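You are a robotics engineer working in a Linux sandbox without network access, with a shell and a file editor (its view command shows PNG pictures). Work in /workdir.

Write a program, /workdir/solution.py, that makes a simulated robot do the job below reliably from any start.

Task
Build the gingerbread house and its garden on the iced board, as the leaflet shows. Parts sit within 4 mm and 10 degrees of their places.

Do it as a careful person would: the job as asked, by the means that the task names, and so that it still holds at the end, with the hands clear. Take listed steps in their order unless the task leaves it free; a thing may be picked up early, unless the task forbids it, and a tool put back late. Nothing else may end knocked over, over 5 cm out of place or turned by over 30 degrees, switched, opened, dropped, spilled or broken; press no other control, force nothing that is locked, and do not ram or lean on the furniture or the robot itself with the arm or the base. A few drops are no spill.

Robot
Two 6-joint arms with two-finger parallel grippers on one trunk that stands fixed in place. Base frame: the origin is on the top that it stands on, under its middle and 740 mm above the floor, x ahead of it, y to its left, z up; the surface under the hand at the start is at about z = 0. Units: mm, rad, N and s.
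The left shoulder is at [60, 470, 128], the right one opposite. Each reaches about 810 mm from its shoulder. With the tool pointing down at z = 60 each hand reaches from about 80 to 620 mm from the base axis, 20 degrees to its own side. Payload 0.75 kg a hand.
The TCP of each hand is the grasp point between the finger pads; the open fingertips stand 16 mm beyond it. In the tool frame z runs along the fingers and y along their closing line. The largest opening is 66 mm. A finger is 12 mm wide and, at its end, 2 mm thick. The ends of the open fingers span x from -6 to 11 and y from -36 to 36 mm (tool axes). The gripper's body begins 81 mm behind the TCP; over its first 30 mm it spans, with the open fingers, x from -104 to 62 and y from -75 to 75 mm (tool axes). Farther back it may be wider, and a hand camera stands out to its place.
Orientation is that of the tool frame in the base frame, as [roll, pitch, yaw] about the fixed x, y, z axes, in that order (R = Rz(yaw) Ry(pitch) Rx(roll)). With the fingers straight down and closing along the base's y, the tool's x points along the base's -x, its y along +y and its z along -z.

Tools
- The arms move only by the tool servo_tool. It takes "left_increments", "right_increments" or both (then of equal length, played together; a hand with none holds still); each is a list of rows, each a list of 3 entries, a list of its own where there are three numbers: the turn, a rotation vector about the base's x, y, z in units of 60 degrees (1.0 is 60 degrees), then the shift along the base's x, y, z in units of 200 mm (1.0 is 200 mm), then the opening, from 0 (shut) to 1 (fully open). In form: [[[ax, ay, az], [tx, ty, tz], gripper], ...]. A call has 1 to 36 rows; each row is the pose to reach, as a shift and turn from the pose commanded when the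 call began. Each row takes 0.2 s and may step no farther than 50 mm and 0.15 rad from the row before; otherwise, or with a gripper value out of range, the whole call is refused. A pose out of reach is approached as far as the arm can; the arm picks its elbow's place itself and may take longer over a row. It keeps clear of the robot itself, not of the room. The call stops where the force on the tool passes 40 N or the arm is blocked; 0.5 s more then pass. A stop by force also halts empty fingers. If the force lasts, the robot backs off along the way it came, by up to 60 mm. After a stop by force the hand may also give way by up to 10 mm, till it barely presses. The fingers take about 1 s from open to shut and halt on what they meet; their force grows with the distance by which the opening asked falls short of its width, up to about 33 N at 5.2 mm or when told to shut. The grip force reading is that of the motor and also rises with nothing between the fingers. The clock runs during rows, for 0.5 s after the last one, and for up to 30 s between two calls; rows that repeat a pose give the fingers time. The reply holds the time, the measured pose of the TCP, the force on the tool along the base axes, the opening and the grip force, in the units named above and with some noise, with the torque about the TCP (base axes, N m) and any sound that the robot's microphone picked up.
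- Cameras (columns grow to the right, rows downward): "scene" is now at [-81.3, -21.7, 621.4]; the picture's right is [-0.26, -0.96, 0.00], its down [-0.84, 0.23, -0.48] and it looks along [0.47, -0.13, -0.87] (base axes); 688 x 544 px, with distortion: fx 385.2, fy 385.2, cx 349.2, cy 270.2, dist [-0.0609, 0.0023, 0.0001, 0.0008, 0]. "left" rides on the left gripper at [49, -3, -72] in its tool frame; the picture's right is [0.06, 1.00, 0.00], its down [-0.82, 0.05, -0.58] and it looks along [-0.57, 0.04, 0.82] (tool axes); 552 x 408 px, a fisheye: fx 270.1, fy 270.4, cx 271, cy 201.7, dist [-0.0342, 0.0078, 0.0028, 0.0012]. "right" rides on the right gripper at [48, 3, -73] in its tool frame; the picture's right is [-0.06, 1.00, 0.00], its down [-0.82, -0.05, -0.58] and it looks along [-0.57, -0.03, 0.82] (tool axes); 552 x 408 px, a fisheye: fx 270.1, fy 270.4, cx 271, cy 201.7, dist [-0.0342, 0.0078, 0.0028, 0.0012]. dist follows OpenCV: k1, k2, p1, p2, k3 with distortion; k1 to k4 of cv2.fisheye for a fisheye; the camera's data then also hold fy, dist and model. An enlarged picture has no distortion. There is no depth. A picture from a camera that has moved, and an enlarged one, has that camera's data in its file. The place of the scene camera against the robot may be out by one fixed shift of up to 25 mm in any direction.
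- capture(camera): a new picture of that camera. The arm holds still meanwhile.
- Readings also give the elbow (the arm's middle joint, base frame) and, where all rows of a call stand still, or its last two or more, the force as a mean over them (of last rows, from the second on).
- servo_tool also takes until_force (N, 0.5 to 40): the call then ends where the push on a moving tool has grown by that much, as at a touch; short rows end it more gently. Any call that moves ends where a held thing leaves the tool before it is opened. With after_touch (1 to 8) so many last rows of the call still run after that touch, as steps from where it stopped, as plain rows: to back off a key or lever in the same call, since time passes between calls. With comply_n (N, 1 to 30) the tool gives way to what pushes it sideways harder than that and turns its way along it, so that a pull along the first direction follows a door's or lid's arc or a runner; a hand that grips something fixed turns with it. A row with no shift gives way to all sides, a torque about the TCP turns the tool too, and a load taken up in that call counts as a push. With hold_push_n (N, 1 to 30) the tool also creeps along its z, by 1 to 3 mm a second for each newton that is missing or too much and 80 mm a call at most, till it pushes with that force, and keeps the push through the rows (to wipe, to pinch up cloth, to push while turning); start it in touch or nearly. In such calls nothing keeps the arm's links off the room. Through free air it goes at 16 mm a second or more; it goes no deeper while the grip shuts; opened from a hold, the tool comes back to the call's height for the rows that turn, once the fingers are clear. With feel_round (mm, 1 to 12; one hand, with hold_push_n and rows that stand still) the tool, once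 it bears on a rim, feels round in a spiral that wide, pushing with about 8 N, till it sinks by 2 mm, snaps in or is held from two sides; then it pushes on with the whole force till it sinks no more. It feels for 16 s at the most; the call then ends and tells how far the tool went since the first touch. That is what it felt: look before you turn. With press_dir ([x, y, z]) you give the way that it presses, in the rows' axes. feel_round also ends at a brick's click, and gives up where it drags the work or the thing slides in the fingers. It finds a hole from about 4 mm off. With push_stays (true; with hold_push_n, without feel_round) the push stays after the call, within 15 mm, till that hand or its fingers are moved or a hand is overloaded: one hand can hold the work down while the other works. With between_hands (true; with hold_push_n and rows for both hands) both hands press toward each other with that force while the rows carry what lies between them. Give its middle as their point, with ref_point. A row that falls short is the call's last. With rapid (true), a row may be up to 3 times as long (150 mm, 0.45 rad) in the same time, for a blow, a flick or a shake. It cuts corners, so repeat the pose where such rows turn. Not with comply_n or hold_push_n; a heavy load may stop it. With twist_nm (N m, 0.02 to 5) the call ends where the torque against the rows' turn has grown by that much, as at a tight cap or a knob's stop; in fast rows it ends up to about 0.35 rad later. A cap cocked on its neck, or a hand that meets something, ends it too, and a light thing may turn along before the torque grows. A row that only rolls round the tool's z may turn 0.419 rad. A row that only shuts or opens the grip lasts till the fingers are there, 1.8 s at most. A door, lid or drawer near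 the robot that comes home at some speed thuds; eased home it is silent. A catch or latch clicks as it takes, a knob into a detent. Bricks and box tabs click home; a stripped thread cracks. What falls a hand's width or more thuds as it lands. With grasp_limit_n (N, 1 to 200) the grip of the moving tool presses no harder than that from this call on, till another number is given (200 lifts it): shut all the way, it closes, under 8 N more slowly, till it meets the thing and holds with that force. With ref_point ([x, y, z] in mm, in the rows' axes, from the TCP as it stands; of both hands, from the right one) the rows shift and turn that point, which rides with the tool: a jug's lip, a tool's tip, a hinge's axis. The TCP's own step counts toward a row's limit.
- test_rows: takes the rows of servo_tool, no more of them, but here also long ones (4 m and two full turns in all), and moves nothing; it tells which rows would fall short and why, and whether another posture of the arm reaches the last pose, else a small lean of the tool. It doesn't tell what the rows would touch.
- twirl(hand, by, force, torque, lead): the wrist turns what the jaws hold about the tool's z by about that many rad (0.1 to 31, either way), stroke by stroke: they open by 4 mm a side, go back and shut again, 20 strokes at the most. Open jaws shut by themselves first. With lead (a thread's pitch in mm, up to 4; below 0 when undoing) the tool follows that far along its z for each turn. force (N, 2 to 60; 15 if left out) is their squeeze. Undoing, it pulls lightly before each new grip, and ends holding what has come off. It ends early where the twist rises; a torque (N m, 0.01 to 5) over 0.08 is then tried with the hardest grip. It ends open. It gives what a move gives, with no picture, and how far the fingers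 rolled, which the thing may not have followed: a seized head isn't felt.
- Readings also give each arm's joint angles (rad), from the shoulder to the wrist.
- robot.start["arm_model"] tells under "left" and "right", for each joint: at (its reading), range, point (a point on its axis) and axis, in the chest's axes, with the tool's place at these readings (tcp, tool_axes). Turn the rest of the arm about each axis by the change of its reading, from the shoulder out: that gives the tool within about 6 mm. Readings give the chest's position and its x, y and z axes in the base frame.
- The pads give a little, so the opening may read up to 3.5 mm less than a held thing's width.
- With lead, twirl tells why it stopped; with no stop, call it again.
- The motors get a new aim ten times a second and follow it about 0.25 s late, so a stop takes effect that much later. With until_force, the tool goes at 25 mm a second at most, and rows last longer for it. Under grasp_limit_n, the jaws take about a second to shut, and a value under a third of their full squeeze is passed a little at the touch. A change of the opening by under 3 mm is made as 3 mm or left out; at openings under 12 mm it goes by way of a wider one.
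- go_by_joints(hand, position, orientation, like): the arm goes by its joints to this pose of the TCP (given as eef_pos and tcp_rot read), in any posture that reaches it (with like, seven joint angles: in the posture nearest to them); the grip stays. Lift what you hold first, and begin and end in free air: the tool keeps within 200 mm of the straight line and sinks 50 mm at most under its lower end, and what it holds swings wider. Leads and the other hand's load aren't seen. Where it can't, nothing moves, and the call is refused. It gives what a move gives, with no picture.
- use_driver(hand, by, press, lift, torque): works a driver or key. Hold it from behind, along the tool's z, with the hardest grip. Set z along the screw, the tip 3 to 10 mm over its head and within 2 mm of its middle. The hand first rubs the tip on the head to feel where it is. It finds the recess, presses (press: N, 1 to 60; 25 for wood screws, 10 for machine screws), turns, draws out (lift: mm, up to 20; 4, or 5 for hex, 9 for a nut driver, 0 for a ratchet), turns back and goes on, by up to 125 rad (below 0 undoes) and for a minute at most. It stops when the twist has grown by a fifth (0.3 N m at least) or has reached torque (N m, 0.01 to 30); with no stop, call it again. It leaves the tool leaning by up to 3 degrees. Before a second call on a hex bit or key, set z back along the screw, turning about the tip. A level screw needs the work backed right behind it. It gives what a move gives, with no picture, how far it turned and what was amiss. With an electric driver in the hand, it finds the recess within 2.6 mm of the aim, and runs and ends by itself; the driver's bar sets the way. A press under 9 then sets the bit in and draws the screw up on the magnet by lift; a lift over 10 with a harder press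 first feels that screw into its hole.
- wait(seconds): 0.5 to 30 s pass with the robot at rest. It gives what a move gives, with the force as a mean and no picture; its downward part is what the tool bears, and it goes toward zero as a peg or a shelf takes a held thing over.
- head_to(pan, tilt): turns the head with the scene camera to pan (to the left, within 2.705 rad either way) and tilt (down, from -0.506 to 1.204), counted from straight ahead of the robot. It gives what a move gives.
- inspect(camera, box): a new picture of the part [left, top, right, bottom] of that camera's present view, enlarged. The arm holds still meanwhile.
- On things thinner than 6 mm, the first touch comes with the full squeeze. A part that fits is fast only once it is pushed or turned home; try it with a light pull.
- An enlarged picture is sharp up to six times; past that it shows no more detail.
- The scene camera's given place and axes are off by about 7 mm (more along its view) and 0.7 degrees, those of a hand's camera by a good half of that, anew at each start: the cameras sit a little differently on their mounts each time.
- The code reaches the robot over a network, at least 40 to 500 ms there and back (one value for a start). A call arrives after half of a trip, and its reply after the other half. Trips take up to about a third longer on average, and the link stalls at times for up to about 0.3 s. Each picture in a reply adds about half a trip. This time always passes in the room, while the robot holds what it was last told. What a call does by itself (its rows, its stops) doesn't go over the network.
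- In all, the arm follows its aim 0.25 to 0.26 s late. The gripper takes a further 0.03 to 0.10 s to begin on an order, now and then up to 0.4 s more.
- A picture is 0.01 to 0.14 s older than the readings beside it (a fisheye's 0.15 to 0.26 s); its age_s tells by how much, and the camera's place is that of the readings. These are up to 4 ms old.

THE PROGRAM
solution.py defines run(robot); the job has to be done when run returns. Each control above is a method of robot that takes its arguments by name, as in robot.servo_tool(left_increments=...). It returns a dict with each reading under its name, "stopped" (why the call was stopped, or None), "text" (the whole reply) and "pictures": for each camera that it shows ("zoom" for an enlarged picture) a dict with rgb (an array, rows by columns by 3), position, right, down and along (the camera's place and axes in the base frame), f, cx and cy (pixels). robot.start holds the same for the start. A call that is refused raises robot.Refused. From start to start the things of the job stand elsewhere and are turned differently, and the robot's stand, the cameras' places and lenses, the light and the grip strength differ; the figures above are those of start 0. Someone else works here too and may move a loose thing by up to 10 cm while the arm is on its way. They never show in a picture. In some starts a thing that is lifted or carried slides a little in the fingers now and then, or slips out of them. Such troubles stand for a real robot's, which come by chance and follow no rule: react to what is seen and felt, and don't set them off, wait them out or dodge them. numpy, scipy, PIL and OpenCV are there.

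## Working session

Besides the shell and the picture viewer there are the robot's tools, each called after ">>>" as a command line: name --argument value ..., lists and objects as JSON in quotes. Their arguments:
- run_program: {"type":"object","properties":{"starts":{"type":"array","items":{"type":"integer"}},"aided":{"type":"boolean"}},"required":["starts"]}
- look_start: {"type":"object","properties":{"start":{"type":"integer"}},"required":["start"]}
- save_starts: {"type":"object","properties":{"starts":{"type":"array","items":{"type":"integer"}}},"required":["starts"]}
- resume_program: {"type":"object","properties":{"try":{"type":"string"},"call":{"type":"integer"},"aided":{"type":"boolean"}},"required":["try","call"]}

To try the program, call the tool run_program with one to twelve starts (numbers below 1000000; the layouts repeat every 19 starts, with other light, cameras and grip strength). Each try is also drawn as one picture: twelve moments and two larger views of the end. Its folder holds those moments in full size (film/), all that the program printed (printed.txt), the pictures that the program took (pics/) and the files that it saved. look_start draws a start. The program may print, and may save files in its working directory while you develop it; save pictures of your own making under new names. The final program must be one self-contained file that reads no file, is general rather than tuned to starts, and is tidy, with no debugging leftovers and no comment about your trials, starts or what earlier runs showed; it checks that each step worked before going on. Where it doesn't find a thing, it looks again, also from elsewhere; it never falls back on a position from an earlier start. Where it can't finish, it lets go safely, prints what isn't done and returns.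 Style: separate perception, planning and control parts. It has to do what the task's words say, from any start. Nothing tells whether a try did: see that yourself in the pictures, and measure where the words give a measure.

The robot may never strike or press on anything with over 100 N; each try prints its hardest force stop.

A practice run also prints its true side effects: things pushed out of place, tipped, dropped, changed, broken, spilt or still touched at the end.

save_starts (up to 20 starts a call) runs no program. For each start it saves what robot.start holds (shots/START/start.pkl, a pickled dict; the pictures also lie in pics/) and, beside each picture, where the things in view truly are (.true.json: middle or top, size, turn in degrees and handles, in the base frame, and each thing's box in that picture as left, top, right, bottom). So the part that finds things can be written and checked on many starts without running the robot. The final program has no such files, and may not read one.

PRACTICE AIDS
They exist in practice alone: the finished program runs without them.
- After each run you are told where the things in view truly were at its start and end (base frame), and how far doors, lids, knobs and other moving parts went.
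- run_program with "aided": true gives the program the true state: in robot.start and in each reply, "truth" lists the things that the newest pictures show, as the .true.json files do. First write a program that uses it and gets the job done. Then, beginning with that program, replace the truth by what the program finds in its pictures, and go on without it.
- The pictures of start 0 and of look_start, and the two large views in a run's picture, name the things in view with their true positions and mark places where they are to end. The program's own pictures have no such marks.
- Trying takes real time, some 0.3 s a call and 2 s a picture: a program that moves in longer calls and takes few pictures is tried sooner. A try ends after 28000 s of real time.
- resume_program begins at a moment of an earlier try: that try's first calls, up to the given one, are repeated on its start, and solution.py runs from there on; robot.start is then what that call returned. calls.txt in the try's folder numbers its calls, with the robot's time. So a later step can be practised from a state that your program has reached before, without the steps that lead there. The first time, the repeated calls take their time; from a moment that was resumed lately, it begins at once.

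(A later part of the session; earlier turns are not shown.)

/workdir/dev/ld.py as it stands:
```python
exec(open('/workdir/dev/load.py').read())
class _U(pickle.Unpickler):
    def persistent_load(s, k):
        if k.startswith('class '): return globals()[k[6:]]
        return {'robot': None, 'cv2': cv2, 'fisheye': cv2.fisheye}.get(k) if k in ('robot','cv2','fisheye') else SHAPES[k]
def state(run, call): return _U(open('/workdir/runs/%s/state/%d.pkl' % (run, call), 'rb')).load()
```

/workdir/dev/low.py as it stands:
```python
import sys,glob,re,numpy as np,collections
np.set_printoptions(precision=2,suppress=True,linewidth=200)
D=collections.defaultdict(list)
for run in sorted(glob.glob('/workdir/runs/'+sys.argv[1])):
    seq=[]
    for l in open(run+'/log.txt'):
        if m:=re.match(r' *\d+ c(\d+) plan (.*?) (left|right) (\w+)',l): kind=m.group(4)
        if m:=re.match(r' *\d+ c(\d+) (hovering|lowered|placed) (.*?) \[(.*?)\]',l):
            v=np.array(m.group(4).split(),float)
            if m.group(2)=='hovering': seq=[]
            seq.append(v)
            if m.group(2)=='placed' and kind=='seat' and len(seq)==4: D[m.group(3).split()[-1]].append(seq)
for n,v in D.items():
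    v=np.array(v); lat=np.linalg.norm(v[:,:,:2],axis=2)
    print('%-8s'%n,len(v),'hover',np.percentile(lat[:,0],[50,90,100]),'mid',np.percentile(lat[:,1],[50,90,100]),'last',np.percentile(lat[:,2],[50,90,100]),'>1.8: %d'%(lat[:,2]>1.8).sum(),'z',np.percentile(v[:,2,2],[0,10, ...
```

>>> run_program --starts '[99,100,101,102,103,104,105,106,107,108,109,110]' --aided true

```text
start 99: the program ran to its end; ended at 1226 s after 640 calls; force stops 0; side effects: none; picture: runs/028_start99/film.png
truly, at the start (base frame, mm): iced cake board middle [358.0, -37.0, 11.0], turned -89.0 degrees; window gable middle [490.0, 249.0, 62.0], turned -76.0 degrees; door gable middle [449.0, 239.0, 62.0], turned -76.0 degrees; gingerbread wall middle [367.0, 218.0, 40.0], turned -76.0 degrees; gingerbread wall middle [408.0, 229.0, 40.0], turned -76.0 degrees; gingerbread roof middle [128.0, 112.0, 10.0], turned -178.0 degrees; gingerbread roof middle [136.0, 300.0, 10.0], turned 150.0 degrees; gingerbread chimney middle [295.0, 199.0, 20.0], turned -1.0 degrees; gingerbread tree middle [460.0, -235.0, 50.0], turned -90.0 degrees; gingerbread tree middle [502.0, -235.0, 50.0], turned -90.0 degrees; gingerbread man middle [418.0, -235.0, 44.0], turned -90.0 degrees; sugar snowman middle [152.0, -325.0, 24.0], turned 146.0 degrees; gingerbread fence middle [334.0, -235.0, 29.0], turned -90.0 degrees; gingerbread fence middle [376.0, -235.0, 29.0], turned -90.0 degrees; red gumdrop middle [389.0, -391.0, 9.0], turned -17.0 degrees; red gumdrop middle [426.0, -330.0, 9.0], turned 17.0 degrees
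truly, at the end (base frame, mm): iced cake board middle [358.0, -37.0, 11.0], turned -89.0 degrees; window gable middle [451.0, -36.0, 66.0], turned -89.0 degrees; door gable middle [364.0, -38.0, 66.0], turned 91.0 degrees; gingerbread wall middle [406.0, 6.0, 44.0], turned -179.0 degrees; gingerbread wall middle [407.0, -81.0, 44.0], turned 1.0 degrees; gingerbread roof middle [409.0, -76.0, 98.0], turned -89.0 degrees; gingerbread roof middle [408.0, 3.0, 98.0], turned 91.0 degrees; gingerbread chimney middle [408.0, -37.0, 135.0], turned 91.0 degrees; gingerbread tree middle [407.0, 64.0, 54.0], turned -89.0 degrees; gingerbread tree middle [408.0, -138.0, 54.0], turned -90.0 degrees; gingerbread man middle [315.0, 50.0, 48.0], turned 90.0 degrees; sugar snowman middle [317.0, -125.0, 38.0], turned -126.0 degrees; gingerbread fence middle [266.0, -126.0, 33.0], turned -89.0 degrees; gingerbread fence middle [263.0, 50.0, 33.0], turned 90.0 degrees; red gumdrop middle [331.0, -12.0, 23.0], turned 125.0 degrees; red gumdrop middle [333.0, -63.0, 23.0], turned -147.0 degrees
The house and its garden are built.
real 1814 s, robot calls 1546 s, cpu 168 s

start 100: the program ran to its end; ended at 1203 s after 640 calls; force stops 0; side effects: none; picture: runs/028_start100/film.png
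truly, at the start (base frame, mm): iced cake board middle [391.0, -83.0, 11.0], turned -87.0 degrees; window gable middle [488.0, 159.0, 62.0], turned -82.0 degrees; door gable middle [446.0, 153.0, 62.0], turned -82.0 degrees; gingerbread wall middle [363.0, 141.0, 40.0], turned -82.0 degrees; gingerbread wall middle [404.0, 147.0, 40.0], turned -82.0 degrees; gingerbread roof middle [150.0, 84.0, 10.0], turned -174.0 degrees; gingerbread roof middle [381.0, 317.0, 10.0], turned 14.0 degrees; gingerbread chimney middle [275.0, 141.0, 20.0], turned 140.0 degrees; gingerbread tree middle [431.0, -287.0, 50.0], turned -92.0 degrees; gingerbread tree middle [473.0, -289.0, 50.0], turned -92.0 degrees; gingerbread man middle [390.0, -285.0, 44.0], turned -92.0 degrees; sugar snowman middle [308.0, -381.0, 24.0], turned -6.0 degrees; gingerbread fence middle [306.0, -282.0, 29.0], turned -92.0 degrees; gingerbread fence middle [348.0, -283.0, 29.0], turned -92.0 degrees; red gumdrop middle [199.0, -24.0, 9.0], turned 21.0 degrees; red gumdrop middle [226.0, -74.0, 9.0], turned -62.0 degrees
truly, at the end (base frame, mm): iced cake board middle [391.0, -83.0, 11.0], turned -87.0 degrees; window gable middle [484.0, -79.0, 66.0], turned -87.0 degrees; door gable middle [398.0, -83.0, 66.0], turned -87.0 degrees; gingerbread wall middle [438.0, -38.0, 44.0], turned -177.0 degrees; gingerbread wall middle [442.0, -125.0, 44.0], turned -177.0 degrees; gingerbread roof middle [443.0, -121.0, 98.0], turned -88.0 degrees; gingerbread roof middle [438.0, -42.0, 98.0], turned 92.0 degrees; gingerbread chimney middle [441.0, -81.0, 135.0], turned -88.0 degrees; gingerbread tree middle [446.0, -182.0, 54.0], turned -87.0 degrees; gingerbread tree middle [435.0, 20.0, 54.0], turned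 -87.0 degrees; gingerbread man middle [344.0, 2.0, 48.0], turned -87.0 degrees; sugar snowman middle [353.0, -173.0, 38.0], turned -99.0 degrees; gingerbread fence middle [292.0, 0.0, 33.0], turned 93.0 degrees; gingerbread fence middle [302.0, -176.0, 33.0], turned -87.0 degrees; red gumdrop middle [365.0, -111.0, 23.0], turned -130.0 degrees; red gumdrop middle [363.0, -59.0, 24.0], turned 142.0 degrees
The house and its garden are built.
real 1794 s, robot calls 1532 s, cpu 165 s

start 101: the program ran to its end; ended at 1115 s after 658 calls; force stops 0; side effects: none; picture: runs/028_start101/film.png
truly, at the start (base frame, mm): iced cake board middle [376.0, -37.0, 11.0], turned -86.0 degrees; window gable middle [452.0, 223.0, 62.0], turned -101.0 degrees; door gable middle [411.0, 231.0, 62.0], turned -101.0 degrees; gingerbread wall middle [328.0, 246.0, 40.0], turned -101.0 degrees; gingerbread wall middle [370.0, 238.0, 40.0], turned -101.0 degrees; gingerbread roof middle [125.0, 68.0, 10.0], turned 96.0 degrees; gingerbread roof middle [222.0, 318.0, 10.0], turned -15.0 degrees; gingerbread chimney middle [478.0, 357.0, 20.0], turned 60.0 degrees; gingerbread tree middle [460.0, -235.0, 50.0], turned -90.0 degrees; gingerbread tree middle [502.0, -235.0, 50.0], turned -90.0 degrees; gingerbread man middle [418.0, -235.0, 44.0], turned -90.0 degrees; sugar snowman middle [154.0, -144.0, 24.0], turned -167.0 degrees; gingerbread fence middle [334.0, -235.0, 29.0], turned -90.0 degrees; gingerbread fence middle [376.0, -235.0, 29.0], turned -90.0 degrees; red gumdrop middle [134.0, -316.0, 9.0], turned -133.0 degrees; red gumdrop middle [213.0, -107.0, 9.0], turned -100.0 degrees
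truly, at the end (base frame, mm): iced cake board middle [377.0, -37.0, 11.0], turned -86.0 degrees; window gable middle [470.0, -31.0, 66.0], turned 94.0 degrees; door gable middle [383.0, -36.0, 66.0], turned 94.0 degrees; gingerbread wall middle [422.0, 9.0, 44.0], turned -176.0 degrees; gingerbread wall middle [428.0, -76.0, 44.0], turned -176.0 degrees; gingerbread roof middle [428.0, -73.0, 98.0], turned -86.0 degrees; gingerbread roof middle [423.0, 6.0, 98.0], turned -86.0 degrees; gingerbread chimney middle [428.0, -34.0, 135.0], turned -86.0 degrees; gingerbread tree middle [419.0, 69.0, 54.0], turned -85.0 degrees; gingerbread tree middle [434.0, -134.0, 54.0], turned -86.0 degrees; gingerbread man middle [329.0, 48.0, 48.0], turned 94.0 degrees; sugar snowman middle [341.0, -127.0, 38.0], turned 49.0 degrees; gingerbread fence middle [276.0, 44.0, 33.0], turned 94.0 degrees; gingerbread fence middle [289.0, -131.0, 33.0], turned -86.0 degrees; red gumdrop middle [352.0, -65.0, 23.0], turned 43.0 degrees; red gumdrop middle [348.0, -13.0, 23.0], turned 138.0 degrees
The house and its garden are built.
real 1758 s, robot calls 1497 s, cpu 168 s

start 102: the program ran to its end; ended at 1154 s after 685 calls; force stops 0; side effects: none; picture: runs/028_start102/film.png
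truly, at the start (base frame, mm): iced cake board middle [369.0, 20.0, 11.0], turned -93.0 degrees; window gable middle [414.0, 292.0, 62.0], turned -73.0 degrees; door gable middle [373.0, 281.0, 62.0], turned -73.0 degrees; gingerbread wall middle [293.0, 257.0, 40.0], turned -73.0 degrees; gingerbread wall middle [333.0, 269.0, 40.0], turned -73.0 degrees; gingerbread roof middle [130.0, 97.0, 10.0], turned -4.0 degrees; gingerbread roof middle [76.0, 247.0, 10.0], turned -31.0 degrees; gingerbread chimney middle [266.0, 457.0, 20.0], turned 19.0 degrees; gingerbread tree middle [406.0, -216.0, 50.0], turned -95.0 degrees; gingerbread tree middle [448.0, -220.0, 50.0], turned -95.0 degrees; gingerbread man middle [364.0, -213.0, 44.0], turned -95.0 degrees; sugar snowman middle [114.0, -42.0, 24.0], turned -115.0 degrees; gingerbread fence middle [281.0, -206.0, 29.0], turned -95.0 degrees; gingerbread fence middle [323.0, -209.0, 29.0], turned -95.0 degrees; red gumdrop middle [217.0, -131.0, 9.0], turned 85.0 degrees; red gumdrop middle [331.0, -337.0, 9.0], turned -45.0 degrees
truly, at the end (base frame, mm): iced cake board middle [369.0, 20.0, 11.0], turned -93.0 degrees; window gable middle [463.0, 14.0, 66.0], turned -93.0 degrees; door gable middle [376.0, 20.0, 66.0], turned -94.0 degrees; gingerbread wall middle [422.0, 61.0, 44.0], turned 176.0 degrees; gingerbread wall middle [417.0, -27.0, 44.0], turned -3.0 degrees; gingerbread roof middle [422.0, 56.0, 98.0], turned -94.0 degrees; gingerbread roof middle [417.0, -23.0, 98.0], turned 86.0 degrees; gingerbread chimney middle [420.0, 17.0, 135.0], turned 86.0 degrees; gingerbread tree middle [426.0, 117.0, 54.0], turned 87.0 degrees; gingerbread tree middle [414.0, -83.0, 54.0], turned -94.0 degrees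; gingerbread man middle [333.0, 110.0, 48.0], turned 87.0 degrees; sugar snowman middle [322.0, -65.0, 38.0], turned 68.0 degrees; gingerbread fence middle [281.0, 113.0, 33.0], turned 87.0 degrees; gingerbread fence middle [270.0, -62.0, 33.0], turned -93.0 degrees; red gumdrop middle [344.0, 48.0, 23.0], turned -141.0 degrees; red gumdrop middle [341.0, -4.0, 23.0], turned 78.0 degrees
chimney: the chimney isn't where it was
The house and its garden are built.
real 1771 s, robot calls 1482 s, cpu 175 s

start 103: the program ran to its end; ended at 1403 s after 814 calls; force stops 0; side effects: none; picture: runs/028_start103/film.png
truly, at the start (base frame, mm): iced cake board middle [368.0, -36.0, 11.0], turned -92.0 degrees; window gable middle [484.0, 223.0, 62.0], turned -82.0 degrees; door gable middle [442.0, 218.0, 62.0], turned -82.0 degrees; gingerbread wall middle [359.0, 206.0, 40.0], turned -82.0 degrees; gingerbread wall middle [401.0, 212.0, 40.0], turned -82.0 degrees; gingerbread roof middle [241.0, 166.0, 10.0], turned -79.0 degrees; gingerbread roof middle [199.0, 359.0, 10.0], turned 155.0 degrees; gingerbread chimney middle [391.0, 369.0, 20.0], turned 159.0 degrees; gingerbread tree middle [395.0, -242.0, 50.0], turned -90.0 degrees; gingerbread tree middle [437.0, -242.0, 50.0], turned -90.0 degrees; gingerbread man middle [353.0, -242.0, 44.0], turned -90.0 degrees; sugar snowman middle [399.0, -379.0, 24.0], turned 116.0 degrees; gingerbread fence middle [269.0, -242.0, 29.0], turned -90.0 degrees; gingerbread fence middle [311.0, -242.0, 29.0], turned -90.0 degrees; red gumdrop middle [207.0, 59.0, 9.0], turned -149.0 degrees; red gumdrop middle [178.0, -113.0, 9.0], turned 76.0 degrees
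truly, at the end (base frame, mm): iced cake board middle [368.0, -36.0, 11.0], turned -92.0 degrees; window gable middle [461.0, -40.0, 66.0], turned -92.0 degrees; door gable middle [373.0, -36.0, 66.0], turned -92.0 degrees; gingerbread wall middle [418.0, 5.0, 44.0], turned -2.0 degrees; gingerbread wall middle [415.0, -82.0, 44.0], turned -2.0 degrees; gingerbread roof middle [418.0, 2.0, 98.0], turned -92.0 degrees; gingerbread roof middle [416.0, -77.0, 98.0], turned 88.0 degrees; gingerbread chimney middle [419.0, -38.0, 135.0], turned -92.0 degrees; gingerbread tree middle [415.0, -139.0, 54.0], turned -92.0 degrees; gingerbread tree middle [420.0, 63.0, 54.0], turned -92.0 degrees; gingerbread man middle [329.0, 53.0, 48.0], turned 88.0 degrees; sugar snowman middle [323.0, -121.0, 38.0], turned -116.0 degrees; gingerbread fence middle [271.0, -121.0, 33.0], turned -92.0 degrees; gingerbread fence middle [276.0, 55.0, 33.0], turned 88.0 degrees; red gumdrop middle [341.0, -61.0, 23.0], turned 103.0 degrees; red gumdrop middle [343.0, -9.0, 23.0], turned -31.0 degrees
left wall: the wall has slid in the fingers
left roof: a move was stopped: stopped in row 7 (left hand): the held thing left the tool; the commanded pose is now the measured one
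The house and its garden are built.
real 2164 s, robot calls 1854 s, cpu 212 s

start 104: the program ran to its end; ended at 1248 s after 797 calls; force stops 0; side effects: none; picture: runs/028_start104/film.png
truly, at the start (base frame, mm): iced cake board middle [209.0, -47.0, 11.0], turned -91.0 degrees; window gable middle [493.0, 217.0, 62.0], turned -97.0 degrees; door gable middle [451.0, 222.0, 62.0], turned -97.0 degrees; gingerbread wall middle [368.0, 232.0, 40.0], turned -97.0 degrees; gingerbread wall middle [409.0, 227.0, 40.0], turned -97.0 degrees; gingerbread roof middle [240.0, 159.0, 10.0], turned -101.0 degrees; gingerbread roof middle [255.0, 323.0, 10.0], turned -114.0 degrees; gingerbread chimney middle [449.0, 370.0, 20.0], turned -7.0 degrees; gingerbread tree middle [460.0, -235.0, 50.0], turned -90.0 degrees; gingerbread tree middle [502.0, -235.0, 50.0], turned -90.0 degrees; gingerbread man middle [418.0, -235.0, 44.0], turned -90.0 degrees; sugar snowman middle [432.0, -24.0, 24.0], turned 88.0 degrees; gingerbread fence middle [334.0, -235.0, 29.0], turned -90.0 degrees; gingerbread fence middle [376.0, -235.0, 29.0], turned -90.0 degrees; red gumdrop middle [354.0, 26.0, 9.0], turned -7.0 degrees; red gumdrop middle [287.0, -302.0, 9.0], turned -14.0 degrees
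truly, at the end (base frame, mm): iced cake board middle [229.0, -45.0, 11.0], turned -91.0 degrees; window gable middle [323.0, -48.0, 66.0], turned 89.0 degrees; door gable middle [236.0, -46.0, 66.0], turned 89.0 degrees; gingerbread wall middle [279.0, -4.0, 44.0], turned 179.0 degrees; gingerbread wall middle [277.0, -90.0, 44.0], turned 179.0 degrees; gingerbread roof middle [280.0, -86.0, 98.0], turned 89.0 degrees; gingerbread roof middle [281.0, -7.0, 98.0], turned -91.0 degrees; gingerbread chimney middle [283.0, -47.0, 135.0], turned -91.0 degrees; gingerbread tree middle [282.0, 54.0, 54.0], turned -91.0 degrees; gingerbread tree middle [278.0, -148.0, 54.0], turned -91.0 degrees; gingerbread man middle [189.0, 43.0, 48.0], turned -91.0 degrees; sugar snowman middle [186.0, -133.0, 38.0], turned -31.0 degrees; gingerbread fence middle [134.0, -132.0, 33.0], turned -91.0 degrees; gingerbread fence middle [136.0, 44.0, 33.0], turned 89.0 degrees; red gumdrop middle [203.0, -70.0, 23.0], turned -19.0 degrees; red gumdrop middle [203.0, -20.0, 23.0], turned -123.0 degrees
The house and its garden are built.
real 1906 s, robot calls 1619 s, cpu 197 s

start 105: the program ran to its end; ended at 1163 s after 664 calls; force stops 0; side effects: none; picture: runs/028_start105/film.png
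truly, at the start (base frame, mm): iced cake board middle [405.0, -33.0, 11.0], turned -89.0 degrees; window gable middle [444.0, 201.0, 62.0], turned -88.0 degrees; door gable middle [402.0, 200.0, 62.0], turned -88.0 degrees; gingerbread wall middle [318.0, 198.0, 40.0], turned -88.0 degrees; gingerbread wall middle [360.0, 199.0, 40.0], turned -88.0 degrees; gingerbread roof middle [175.0, -23.0, 10.0], turned -157.0 degrees; gingerbread roof middle [115.0, 238.0, 10.0], turned -139.0 degrees; gingerbread chimney middle [240.0, 185.0, 20.0], turned -139.0 degrees; gingerbread tree middle [429.0, -246.0, 50.0], turned -89.0 degrees; gingerbread tree middle [471.0, -245.0, 50.0], turned -89.0 degrees; gingerbread man middle [387.0, -246.0, 44.0], turned -89.0 degrees; sugar snowman middle [205.0, -391.0, 24.0], turned 111.0 degrees; gingerbread fence middle [303.0, -247.0, 29.0], turned -89.0 degrees; gingerbread fence middle [345.0, -247.0, 29.0], turned -89.0 degrees; red gumdrop middle [354.0, -376.0, 9.0], turned 85.0 degrees; red gumdrop middle [259.0, -195.0, 9.0], turned -81.0 degrees
truly, at the end (base frame, mm): iced cake board middle [405.0, -32.0, 11.0], turned -89.0 degrees; window gable middle [499.0, -31.0, 66.0], turned -89.0 degrees; door gable middle [411.0, -32.0, 66.0], turned -89.0 degrees; gingerbread wall middle [454.0, 12.0, 44.0], turned 1.0 degrees; gingerbread wall middle [455.0, -75.0, 44.0], turned -179.0 degrees; gingerbread roof middle [455.0, 8.0, 98.0], turned 90.0 degrees; gingerbread roof middle [455.0, -71.0, 98.0], turned -90.0 degrees; gingerbread chimney middle [456.0, -32.0, 135.0], turned -90.0 degrees; gingerbread tree middle [456.0, -133.0, 54.0], turned -89.0 degrees; gingerbread tree middle [455.0, 69.0, 54.0], turned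 -89.0 degrees; gingerbread man middle [363.0, 55.0, 48.0], turned 91.0 degrees; sugar snowman middle [365.0, -120.0, 38.0], turned -158.0 degrees; gingerbread fence middle [310.0, 54.0, 33.0], turned 91.0 degrees; gingerbread fence middle [312.0, -121.0, 33.0], turned -90.0 degrees; red gumdrop middle [379.0, -6.0, 23.0], turned 117.0 degrees; red gumdrop middle [379.0, -59.0, 23.0], turned 16.0 degrees
The house and its garden are built.
real 1696 s, robot calls 1443 s, cpu 167 s

start 106: the program ran to its end; ended at 1105 s after 679 calls; force stops 0; side effects: none; picture: runs/028_start106/film.png
truly, at the start (base frame, mm): iced cake board middle [383.0, 62.0, 11.0], turned -91.0 degrees; window gable middle [395.0, 284.0, 62.0], turned -111.0 degrees; door gable middle [356.0, 299.0, 62.0], turned -111.0 degrees; gingerbread wall middle [277.0, 329.0, 40.0], turned -111.0 degrees; gingerbread wall middle [316.0, 314.0, 40.0], turned -111.0 degrees; gingerbread roof middle [152.0, 191.0, 10.0], turned 90.0 degrees; gingerbread roof middle [456.0, 465.0, 10.0], turned -89.0 degrees; gingerbread chimney middle [492.0, 298.0, 20.0], turned 82.0 degrees; gingerbread tree middle [443.0, -131.0, 50.0], turned -92.0 degrees; gingerbread tree middle [485.0, -132.0, 50.0], turned -92.0 degrees; gingerbread man middle [401.0, -129.0, 44.0], turned -92.0 degrees; sugar snowman middle [324.0, -220.0, 24.0], turned 75.0 degrees; gingerbread fence middle [317.0, -127.0, 29.0], turned -92.0 degrees; gingerbread fence middle [359.0, -128.0, 29.0], turned -92.0 degrees; red gumdrop middle [487.0, -288.0, 9.0], turned 123.0 degrees; red gumdrop middle [232.0, -92.0, 9.0], turned 124.0 degrees
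truly, at the end (base frame, mm): iced cake board middle [383.0, 62.0, 11.0], turned -91.0 degrees; window gable middle [476.0, 61.0, 66.0], turned -91.0 degrees; door gable middle [390.0, 62.0, 66.0], turned -91.0 degrees; gingerbread wall middle [433.0, 104.0, 44.0], turned 179.0 degrees; gingerbread wall middle [432.0, 17.0, 44.0], turned -1.0 degrees; gingerbread roof middle [432.0, 22.0, 98.0], turned -91.0 degrees; gingerbread roof middle [432.0, 101.0, 98.0], turned -91.0 degrees; gingerbread chimney middle [436.0, 62.0, 135.0], turned 89.0 degrees; gingerbread tree middle [434.0, 161.0, 54.0], turned -90.0 degrees; gingerbread tree middle [431.0, -39.0, 54.0], turned -91.0 degrees; gingerbread man middle [342.0, 150.0, 48.0], turned -91.0 degrees; sugar snowman middle [340.0, -25.0, 38.0], turned -18.0 degrees; gingerbread fence middle [291.0, 152.0, 33.0], turned -91.0 degrees; gingerbread fence middle [288.0, -23.0, 33.0], turned -91.0 degrees; red gumdrop middle [357.0, 36.0, 23.0], turned -177.0 degrees; red gumdrop middle [357.0, 89.0, 23.0], turned -103.0 degrees
The house and its garden are built.
real 1749 s, robot calls 1453 s, cpu 182 s

start 107: the program ran to its end; ended at 1208 s after 663 calls; force stops 0; side effects: none; picture: runs/028_start107/film.png
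truly, at the start (base frame, mm): iced cake board middle [392.0, -49.0, 11.0], turned -91.0 degrees; window gable middle [459.0, 187.0, 62.0], turned -100.0 degrees; door gable middle [418.0, 194.0, 62.0], turned -100.0 degrees; gingerbread wall middle [335.0, 208.0, 40.0], turned -100.0 degrees; gingerbread wall middle [377.0, 201.0, 40.0], turned -100.0 degrees; gingerbread roof middle [145.0, 64.0, 10.0], turned -22.0 degrees; gingerbread roof middle [216.0, 294.0, 10.0], turned -6.0 degrees; gingerbread chimney middle [397.0, 392.0, 20.0], turned 42.0 degrees; gingerbread tree middle [428.0, -234.0, 50.0], turned -90.0 degrees; gingerbread tree middle [470.0, -234.0, 50.0], turned -90.0 degrees; gingerbread man middle [386.0, -234.0, 44.0], turned -90.0 degrees; sugar snowman middle [415.0, -300.0, 24.0], turned -89.0 degrees; gingerbread fence middle [302.0, -233.0, 29.0], turned -90.0 degrees; gingerbread fence middle [344.0, -233.0, 29.0], turned -90.0 degrees; red gumdrop middle [127.0, -310.0, 9.0], turned 139.0 degrees; red gumdrop middle [227.0, -96.0, 9.0], turned 157.0 degrees
truly, at the end (base frame, mm): iced cake board middle [393.0, -49.0, 11.0], turned -91.0 degrees; window gable middle [486.0, -51.0, 66.0], turned -90.0 degrees; door gable middle [399.0, -50.0, 66.0], turned -90.0 degrees; gingerbread wall middle [442.0, -7.0, 44.0], turned -1.0 degrees; gingerbread wall middle [441.0, -94.0, 44.0], turned 179.0 degrees; gingerbread roof middle [441.0, -90.0, 98.0], turned 90.0 degrees; gingerbread roof middle [442.0, -11.0, 98.0], turned -90.0 degrees; gingerbread chimney middle [444.0, -50.0, 135.0], turned -90.0 degrees; gingerbread tree middle [443.0, 51.0, 54.0], turned -91.0 degrees; gingerbread tree middle [441.0, -151.0, 54.0], turned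 -91.0 degrees; gingerbread man middle [351.0, 40.0, 48.0], turned 89.0 degrees; sugar snowman middle [349.0, -136.0, 38.0], turned 180.0 degrees; gingerbread fence middle [299.0, 40.0, 33.0], turned 89.0 degrees; gingerbread fence middle [297.0, -136.0, 33.0], turned -91.0 degrees; red gumdrop middle [366.0, -24.0, 23.0], turned -31.0 degrees; red gumdrop middle [365.0, -75.0, 23.0], turned -65.0 degrees
left red gumdrop: the red gumdrop isn't where it was
The house and its garden are built.
real 1766 s, robot calls 1490 s, cpu 170 s

start 108: the program ran to its end; ended at 1225 s after 668 calls; force stops 0; side effects: none; picture: runs/028_start108/film.png
truly, at the start (base frame, mm): iced cake board middle [372.0, 70.0, 11.0], turned -91.0 degrees; window gable middle [439.0, 298.0, 62.0], turned -92.0 degrees; door gable middle [397.0, 300.0, 62.0], turned -92.0 degrees; gingerbread wall middle [313.0, 303.0, 40.0], turned -92.0 degrees; gingerbread wall middle [355.0, 302.0, 40.0], turned -92.0 degrees; gingerbread roof middle [88.0, 149.0, 10.0], turned -49.0 degrees; gingerbread roof middle [241.0, 457.0, 10.0], turned -136.0 degrees; gingerbread chimney middle [496.0, 427.0, 20.0], turned -62.0 degrees; gingerbread tree middle [460.0, -135.0, 50.0], turned -90.0 degrees; gingerbread tree middle [502.0, -135.0, 50.0], turned -90.0 degrees; gingerbread man middle [418.0, -135.0, 44.0], turned -90.0 degrees; sugar snowman middle [592.0, -213.0, 24.0], turned -75.0 degrees; gingerbread fence middle [334.0, -135.0, 29.0], turned -90.0 degrees; gingerbread fence middle [376.0, -135.0, 29.0], turned -90.0 degrees; red gumdrop middle [167.0, 49.0, 9.0], turned 136.0 degrees; red gumdrop middle [214.0, -31.0, 9.0], turned 139.0 degrees
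truly, at the end (base frame, mm): iced cake board middle [372.0, 70.0, 11.0], turned -91.0 degrees; window gable middle [466.0, 69.0, 66.0], turned 90.0 degrees; door gable middle [379.0, 70.0, 66.0], turned -91.0 degrees; gingerbread wall middle [422.0, 112.0, 44.0], turned 179.0 degrees; gingerbread wall middle [421.0, 25.0, 44.0], turned 179.0 degrees; gingerbread roof middle [422.0, 30.0, 98.0], turned 89.0 degrees; gingerbread roof middle [423.0, 109.0, 98.0], turned 89.0 degrees; gingerbread chimney middle [423.0, 69.0, 135.0], turned 89.0 degrees; gingerbread tree middle [424.0, 170.0, 54.0], turned -91.0 degrees; gingerbread tree middle [421.0, -31.0, 54.0], turned -91.0 degrees; gingerbread man middle [332.0, 159.0, 48.0], turned -91.0 degrees; sugar snowman middle [329.0, -17.0, 38.0], turned -130.0 degrees; gingerbread fence middle [279.0, 159.0, 33.0], turned -91.0 degrees; gingerbread fence middle [277.0, -16.0, 33.0], turned -91.0 degrees; red gumdrop middle [346.0, 96.0, 23.0], turned -9.0 degrees; red gumdrop middle [345.0, 45.0, 23.0], turned -127.0 degrees
The house and its garden are built.
real 1802 s, robot calls 1517 s, cpu 179 s

start 109: the program ran to its end; ended at 1163 s after 643 calls; force stops 0; side effects: none; picture: runs/028_start109/film.png
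truly, at the start (base frame, mm): iced cake board middle [313.0, -98.0, 11.0], turned -87.0 degrees; window gable middle [452.0, 150.0, 62.0], turned -84.0 degrees; door gable middle [410.0, 145.0, 62.0], turned -84.0 degrees; gingerbread wall middle [327.0, 136.0, 40.0], turned -84.0 degrees; gingerbread wall middle [368.0, 141.0, 40.0], turned -84.0 degrees; gingerbread roof middle [205.0, 157.0, 10.0], turned 109.0 degrees; gingerbread roof middle [199.0, 307.0, 10.0], turned -177.0 degrees; gingerbread chimney middle [345.0, 245.0, 20.0], turned -146.0 degrees; gingerbread tree middle [410.0, -285.0, 50.0], turned -90.0 degrees; gingerbread tree middle [452.0, -285.0, 50.0], turned -90.0 degrees; gingerbread man middle [368.0, -285.0, 44.0], turned -90.0 degrees; sugar snowman middle [220.0, -350.0, 24.0], turned 44.0 degrees; gingerbread fence middle [284.0, -285.0, 29.0], turned -90.0 degrees; gingerbread fence middle [326.0, -285.0, 29.0], turned -90.0 degrees; red gumdrop middle [109.0, -21.0, 9.0], turned -95.0 degrees; red gumdrop middle [502.0, -328.0, 9.0], turned 136.0 degrees
truly, at the end (base frame, mm): iced cake board middle [313.0, -98.0, 11.0], turned -87.0 degrees; window gable middle [406.0, -93.0, 66.0], turned -87.0 degrees; door gable middle [320.0, -97.0, 66.0], turned -87.0 degrees; gingerbread wall middle [360.0, -52.0, 44.0], turned -177.0 degrees; gingerbread wall middle [364.0, -139.0, 44.0], turned -177.0 degrees; gingerbread roof middle [362.0, -56.0, 98.0], turned 93.0 degrees; gingerbread roof middle [364.0, -135.0, 98.0], turned -87.0 degrees; gingerbread chimney middle [364.0, -95.0, 135.0], turned 93.0 degrees; gingerbread tree middle [358.0, 4.0, 54.0], turned 93.0 degrees; gingerbread tree middle [368.0, -196.0, 54.0], turned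 -87.0 degrees; gingerbread man middle [266.0, -12.0, 48.0], turned -87.0 degrees; sugar snowman middle [276.0, -188.0, 38.0], turned 72.0 degrees; gingerbread fence middle [214.0, -15.0, 33.0], turned -87.0 degrees; gingerbread fence middle [223.0, -190.0, 33.0], turned -87.0 degrees; red gumdrop middle [287.0, -126.0, 23.0], turned 121.0 degrees; red gumdrop middle [286.0, -73.0, 23.0], turned 48.0 degrees
The house and its garden are built.
real 1696 s, robot calls 1452 s, cpu 154 s

start 110: the program ran to its end; ended at 1216 s after 697 calls; force stops 0; side effects: none; picture: runs/028_start110/film.png
truly, at the start (base frame, mm): iced cake board middle [387.0, -86.0, 11.0], turned -84.0 degrees; window gable middle [443.0, 169.0, 62.0], turned -86.0 degrees; door gable middle [401.0, 166.0, 62.0], turned -86.0 degrees; gingerbread wall middle [317.0, 160.0, 40.0], turned -86.0 degrees; gingerbread wall middle [359.0, 163.0, 40.0], turned -86.0 degrees; gingerbread roof middle [128.0, 25.0, 10.0], turned -168.0 degrees; gingerbread roof middle [140.0, 261.0, 10.0], turned 81.0 degrees; gingerbread chimney middle [351.0, 296.0, 20.0], turned -77.0 degrees; gingerbread tree middle [445.0, -323.0, 50.0], turned -90.0 degrees; gingerbread tree middle [487.0, -323.0, 50.0], turned -90.0 degrees; gingerbread man middle [403.0, -323.0, 44.0], turned -90.0 degrees; sugar snowman middle [548.0, -361.0, 24.0], turned 43.0 degrees; gingerbread fence middle [319.0, -323.0, 29.0], turned -90.0 degrees; gingerbread fence middle [361.0, -323.0, 29.0], turned -90.0 degrees; red gumdrop middle [166.0, -160.0, 9.0], turned 41.0 degrees; red gumdrop middle [475.0, -450.0, 9.0], turned 59.0 degrees
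truly, at the end (base frame, mm): iced cake board middle [387.0, -86.0, 11.0], turned -84.0 degrees; window gable middle [480.0, -78.0, 66.0], turned -84.0 degrees; door gable middle [394.0, -86.0, 66.0], turned -84.0 degrees; gingerbread wall middle [432.0, -38.0, 44.0], turned 6.0 degrees; gingerbread wall middle [442.0, -125.0, 44.0], turned -174.0 degrees; gingerbread roof middle [442.0, -121.0, 98.0], turned -85.0 degrees; gingerbread roof middle [433.0, -43.0, 98.0], turned -85.0 degrees; gingerbread chimney middle [437.0, -82.0, 135.0], turned 95.0 degrees; gingerbread tree middle [447.0, -182.0, 54.0], turned -85.0 degrees; gingerbread tree middle [427.0, 18.0, 54.0], turned -84.0 degrees; gingerbread man middle [338.0, -3.0, 48.0], turned -84.0 degrees; sugar snowman middle [356.0, -178.0, 38.0], turned -29.0 degrees; gingerbread fence middle [302.0, -183.0, 33.0], turned -84.0 degrees; gingerbread fence middle [284.0, -9.0, 33.0], turned 96.0 degrees; red gumdrop middle [359.0, -64.0, 23.0], turned -77.0 degrees; red gumdrop middle [363.0, -114.0, 23.0], turned -149.0 degrees
window gable: a move was stopped: stopped in row 5 (left hand): the held thing left the tool; the commanded pose is now the measured one
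right wall: the wall has slid in the fingers
The house and its garden are built.
real 1835 s, robot calls 1527 s, cpu 200 s
```

```bash
cd /workdir; python dev/chk.py '028_*'; python dev/low.py '028_*'; python dev/drag.py '028_*'; python dev/rel.py '028_*' roof | cut -c1-130
```

```text
028_start100 left red gumdrop 1.9 | right red gumdrop 1.7 | right roof 1.5 | left roof 1.4 tilt 9
028_start101 left tree 2.0 | right roof 1.8 | right wall 1.5 | left red gumdrop 1.4 tilt 0
028_start102 left tree 2.2 | left wall 1.6 | right wall 1.5 | left fence 1.4 tilt 1
028_start103 left roof 1.6 | snowman 1.5 | left tree 1.5 | door gable 1.5 tilt 1
028_start104 chimney 4.2 | right roof 2.0 | left tree 1.7 | left red gumdrop 1.7 tilt 0
028_start105 left tree 2.0 | man 1.6 | chimney 1.3 | right tree 1.2 tilt 0
028_start106 chimney 3.1 | left roof 1.9 | right fence 1.5 | left tree 1.4 tilt 0
028_start107 left red gumdrop 2.2 | left roof 1.8 | left tree 1.8 | right red gumdrop 1.8 tilt 0
028_start108 right tree 1.2 | right red gumdrop 1.0 | chimney 1.0 | left fence 1.0 tilt 0
028_start109 right red gumdrop 1.7 | left tree 1.5 | left roof 1.3 | right roof 1.2 tilt 0
028_start110 man 2.0 | left tree 1.9 | window gable 1.8 | right roof 1.8 tilt 0
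028_start99 right tree 2.0 | right wall 1.7 | left wall 1.4 | door gable 1.2 tilt 0
gable    24 hover [0.8  1.01 1.14] mid [0.74 1.46 1.7 ] last [0.71 1.1  1.34] >1.8: 0 z [-0.4  -0.27  0.15  2.27] seen [0.73 1.   1.3 ]
wall     24 hover [0.71 1.08 1.82] mid [0.81 1.41 1.99] last [0.64 1.6  1.78] >1.8: 0 z [-0.7  -0.01  0.45  1.17] seen [1.04 1.55 4.6 ]
roof     26 hover [0.89 1.73 2.52] mid [0.95 1.93 3.01] last [1.   1.59 1.91] >1.8: 1 z [-3.1  -1.55 -0.85 -0.1 ] seen [0.88 2.05 4.85]
chimney  14 hover [0.86 1.14 1.5 ] mid [0.78 1.4  1.8 ] last [0.79 1.03 1.13] >1.8: 0 z [-0.7  -0.34  0.3   3.11] seen [0.64 2.41 3.61]
tree     24 hover [0.79 1.51 2.56] mid [0.85 1.43 2.61] last [0.85 1.34 1.43] >1.8: 0 z [-0.2   0.03  0.5   0.94] seen [1.01 1.35 1.5 ]
snowman  12 hover [0.82 1.24 2.02] mid [0.73 1.2  1.5 ] last [0.72 1.33 1.36] >1.8: 0 z [0.3 0.5 0.7 0.9] seen [0.68 1.42 1.49]
man      12 hover [0.73 1.19 1.49] mid [0.84 1.   1.3 ] last [0.65 0.92 1.06] >1.8: 0 z [-0.3  -0.2   0.3   0.69] seen [0.7  1.   1.06]
gumdrop  72 hover [0.76 1.13 1.3 ] mid [0.91 1.61 2.41] last [0.7  1.2  1.84] >1.8: 1 z [-0.8  0.1  0.7  1.3] seen [0.79 1.41 2.61]
fence    24 hover [0.59 1.26 3.14] mid [0.71 1.17 1.43] last [0.55 1.06 1.34] >1.8: 0 z [0.   0.23 0.6  1.37] seen [0.67 1.22 1.52]
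28_start103 right roof tilt 37 close [ 0. -1.  0.] w -1.6 low [-1.2  0.5 -0.7] [ 1. -1.  1.] [ 1. -5.  1.] [ 1. -5.  1.]
28_start103 right roof tilt 37 close [0. 1. 0.] w -0.9 low [-0.6 -0.1 -1.1] [-1. -1.  1.] [ 1. -4.  1.] [ 2. -4.  1.]
28_start103 chimney tilt 30 close [-0. -1.  0.] w -3.2 low [ 0.8  0.8 -0.1] [ 0.  2. -0.] [0. 6. 1.] [0. 5. 1.]
28_start106 left roof tilt 26 close [ 0. -1. -0.] w -1.2 low [ 0.9  0.7 -1.2] [-1. -0.  1.] [0. 5. 0.] [0. 3. 0.]
28_start107 left roof tilt 24 close [0.3 1.  0. ] w -1.0 low [-1.  0. -2.] [-0. -0. -0.] [ 0.  4. -1.] [-0.  1. -0.]
{'window gable': (np.int64(0), 12), 'wall': (np.int64(0), 24), 'door gable': (np.int64(0), 12), 'roof': (np.int64(4), 26), 'chimney': (np.int64(1), 14), 'tree': (np.int64(0), 24), 'snowman': (np.int64(0), 12), 'man': (np.int64(0), 12), 'red gumdrop': (np.int64(0), 24), 'fence': (np.int64(0), 24)}
100 left  tilt 14 close.y 1.0 low [ 1.   0.8 -0.8] [0 1 2] [0 1 0] [0 1 0] seen [0.1 0.7 0.2]
100 right tilt 34 close.y 1.0 low [-1.1 -0.2 -0.5] [0 0 1] [0 0 0] [0 0 0] seen [-0.7 -0.4  0.7]
101 left  tilt 26 close.y 1.0 low [ 0.7  0.8 -0.8] [0 0 1] [0 1 0] [0 0 0] seen [0.1 1.1 0.3]
101 right tilt 46 close.y 0.7 low [ 1.  -0.1 -1. ] [ 1 -1  1] [ 0 -1  0] [ 0 -1  0] seen [ 0.8 -0.5  0.5]
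102 left  tilt 25 close.y 1.0 low [-1.4 -0.3 -0.9] [0 0 0] [0 0 0] [0 0 0] seen [-0.7 -0.6  1. ]
102 right tilt 46 close.y 0.7 low [ 1.2  0.2 -0.3] [ 1 -1  2] [0 0 0] [0 0 0] seen [0.5 1.  0.4]
103 left  tilt 26 close.y 1.0 low [ 1.5 -0.1 -3.1] [ 0 -1 -1] [ 0 -1  0] [ 0 -1  0] seen [ 0.1 -0.3  0.3]
103 right tilt 37 close.y 1.0 low [-1.2  0.5 -0.7] [ 1 -1  1] [ 1 -5  1] [ 1 -5  1] seen [-0.7  4.8  1. ]
103 right tilt 37 close.y 1.0 low [-0.6 -0.1 -1.1] [-1 -1  1] [ 1 -4  1] [ 2 -4  1] seen [-1.1  4.1  1.3]
103 right tilt 37 close.y 1.0 low [ 1.4  1.3 -1.2] [-2 -2  1] [ 0 -1  0] [ 0 -1  0] seen [-0.3  0.9  0.5]
104 left  tilt 25 close.y 1.0 low [-0.4  0.2 -1. ] [-1  0  1] [0 0 0] [0 0 0] seen [-0.1 -0.2  0.2]
104 right tilt 37 close.y 0.8 low [ 0.7 -0.7 -0.6] [ 0 -2  1] [ 1 -2  0] [ 1 -2  0] seen [ 1.  -0.9  0.6]
105 left  tilt 26 close.y 1.0 low [-1.   0.  -1.7] [ 1 -1  1] [ 1 -1  1] [ 1 -1  1] seen [-0.4  0.3  0.5]
105 right tilt 26 close.y 1.0 low [ 0.6  0.8 -0.5] [-2 -1  1] [ 0 -1  0] [ 0 -1  0] seen [-0.3  0.5  0.4]
106 left  tilt 26 close.y 1.0 low [ 0.9  0.7 -1.2] [-1  0  1] [0 5 0] [0 3 0] seen [0.5 2.7 0.8]
106 right tilt 49 close.y 0.5 low [-0.3 -0.2 -1.4] [-1  0  1] [0 0 0] [0 0 0] seen [-0.2 -0.6  0.3]
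107 left  tilt 24 close.y 1.0 low [-1.  0. -2.] [0 0 0] [ 0  4 -1] [0 1 0] seen [-0.  -0.9  0.3]
107 right tilt 37 close.y 1.0 low [-1.5 -0.7  0. ] [-3  0  2] [1 0 1] [1 0 1] seen [ 0.8 -1.1  0.8]
108 left  tilt 14 close.y 0.8 low [ 0.9 -1.4 -1. ] [-2  1  1] [0 1 0] [0 0 0] seen [-0.3 -0.5  0.6]
108 right tilt 47 close.y 1.0 low [-0.4  0.1 -0.2] [-1  1  1] [0 1 0] [0 1 0] seen [0.4 0.4 0.3]
109 left  tilt 26 close.y 1.0 low [-0.7 -0.4  0.2] [-3  0  2] [ 0 -1  0] [ 0 -1  0] seen [ 0.5 -0.7  0.8]
109 right tilt 37 close.y 1.0 low [-0.6  1.4 -0.8] [ 0 -2  1] [ 0 -1  0] [ 0 -1  0] seen [-0.2  0.9  0.4]
110 left  tilt 11 close.y 1.0 low [-0.  -0.1 -0.3] [-2  0  1] [-1  0 -1] [-1  0 -1] seen [-0.  -0.2 -0. ]
110 right tilt 34 close.y 1.0 low [-0.  -0.4 -0.9] [0 1 1] [1 1 1] [1 1 1] seen [-0.7 -1.1  0.9]
t99 left  tilt 26 close.y 1.0 low [ 0.8 -0.6 -0.9] [-1 -1  1] [ 0 -1  0] [ 0 -1  0] seen [ 0.3 -0.6  0.5]
t99 right tilt 34 close.y 1.0 low [ 0.1 -0.3 -0. ] [0 1 1] [0 0 0] [0 0 0] seen [-0.3 -0.5  0.6]
```

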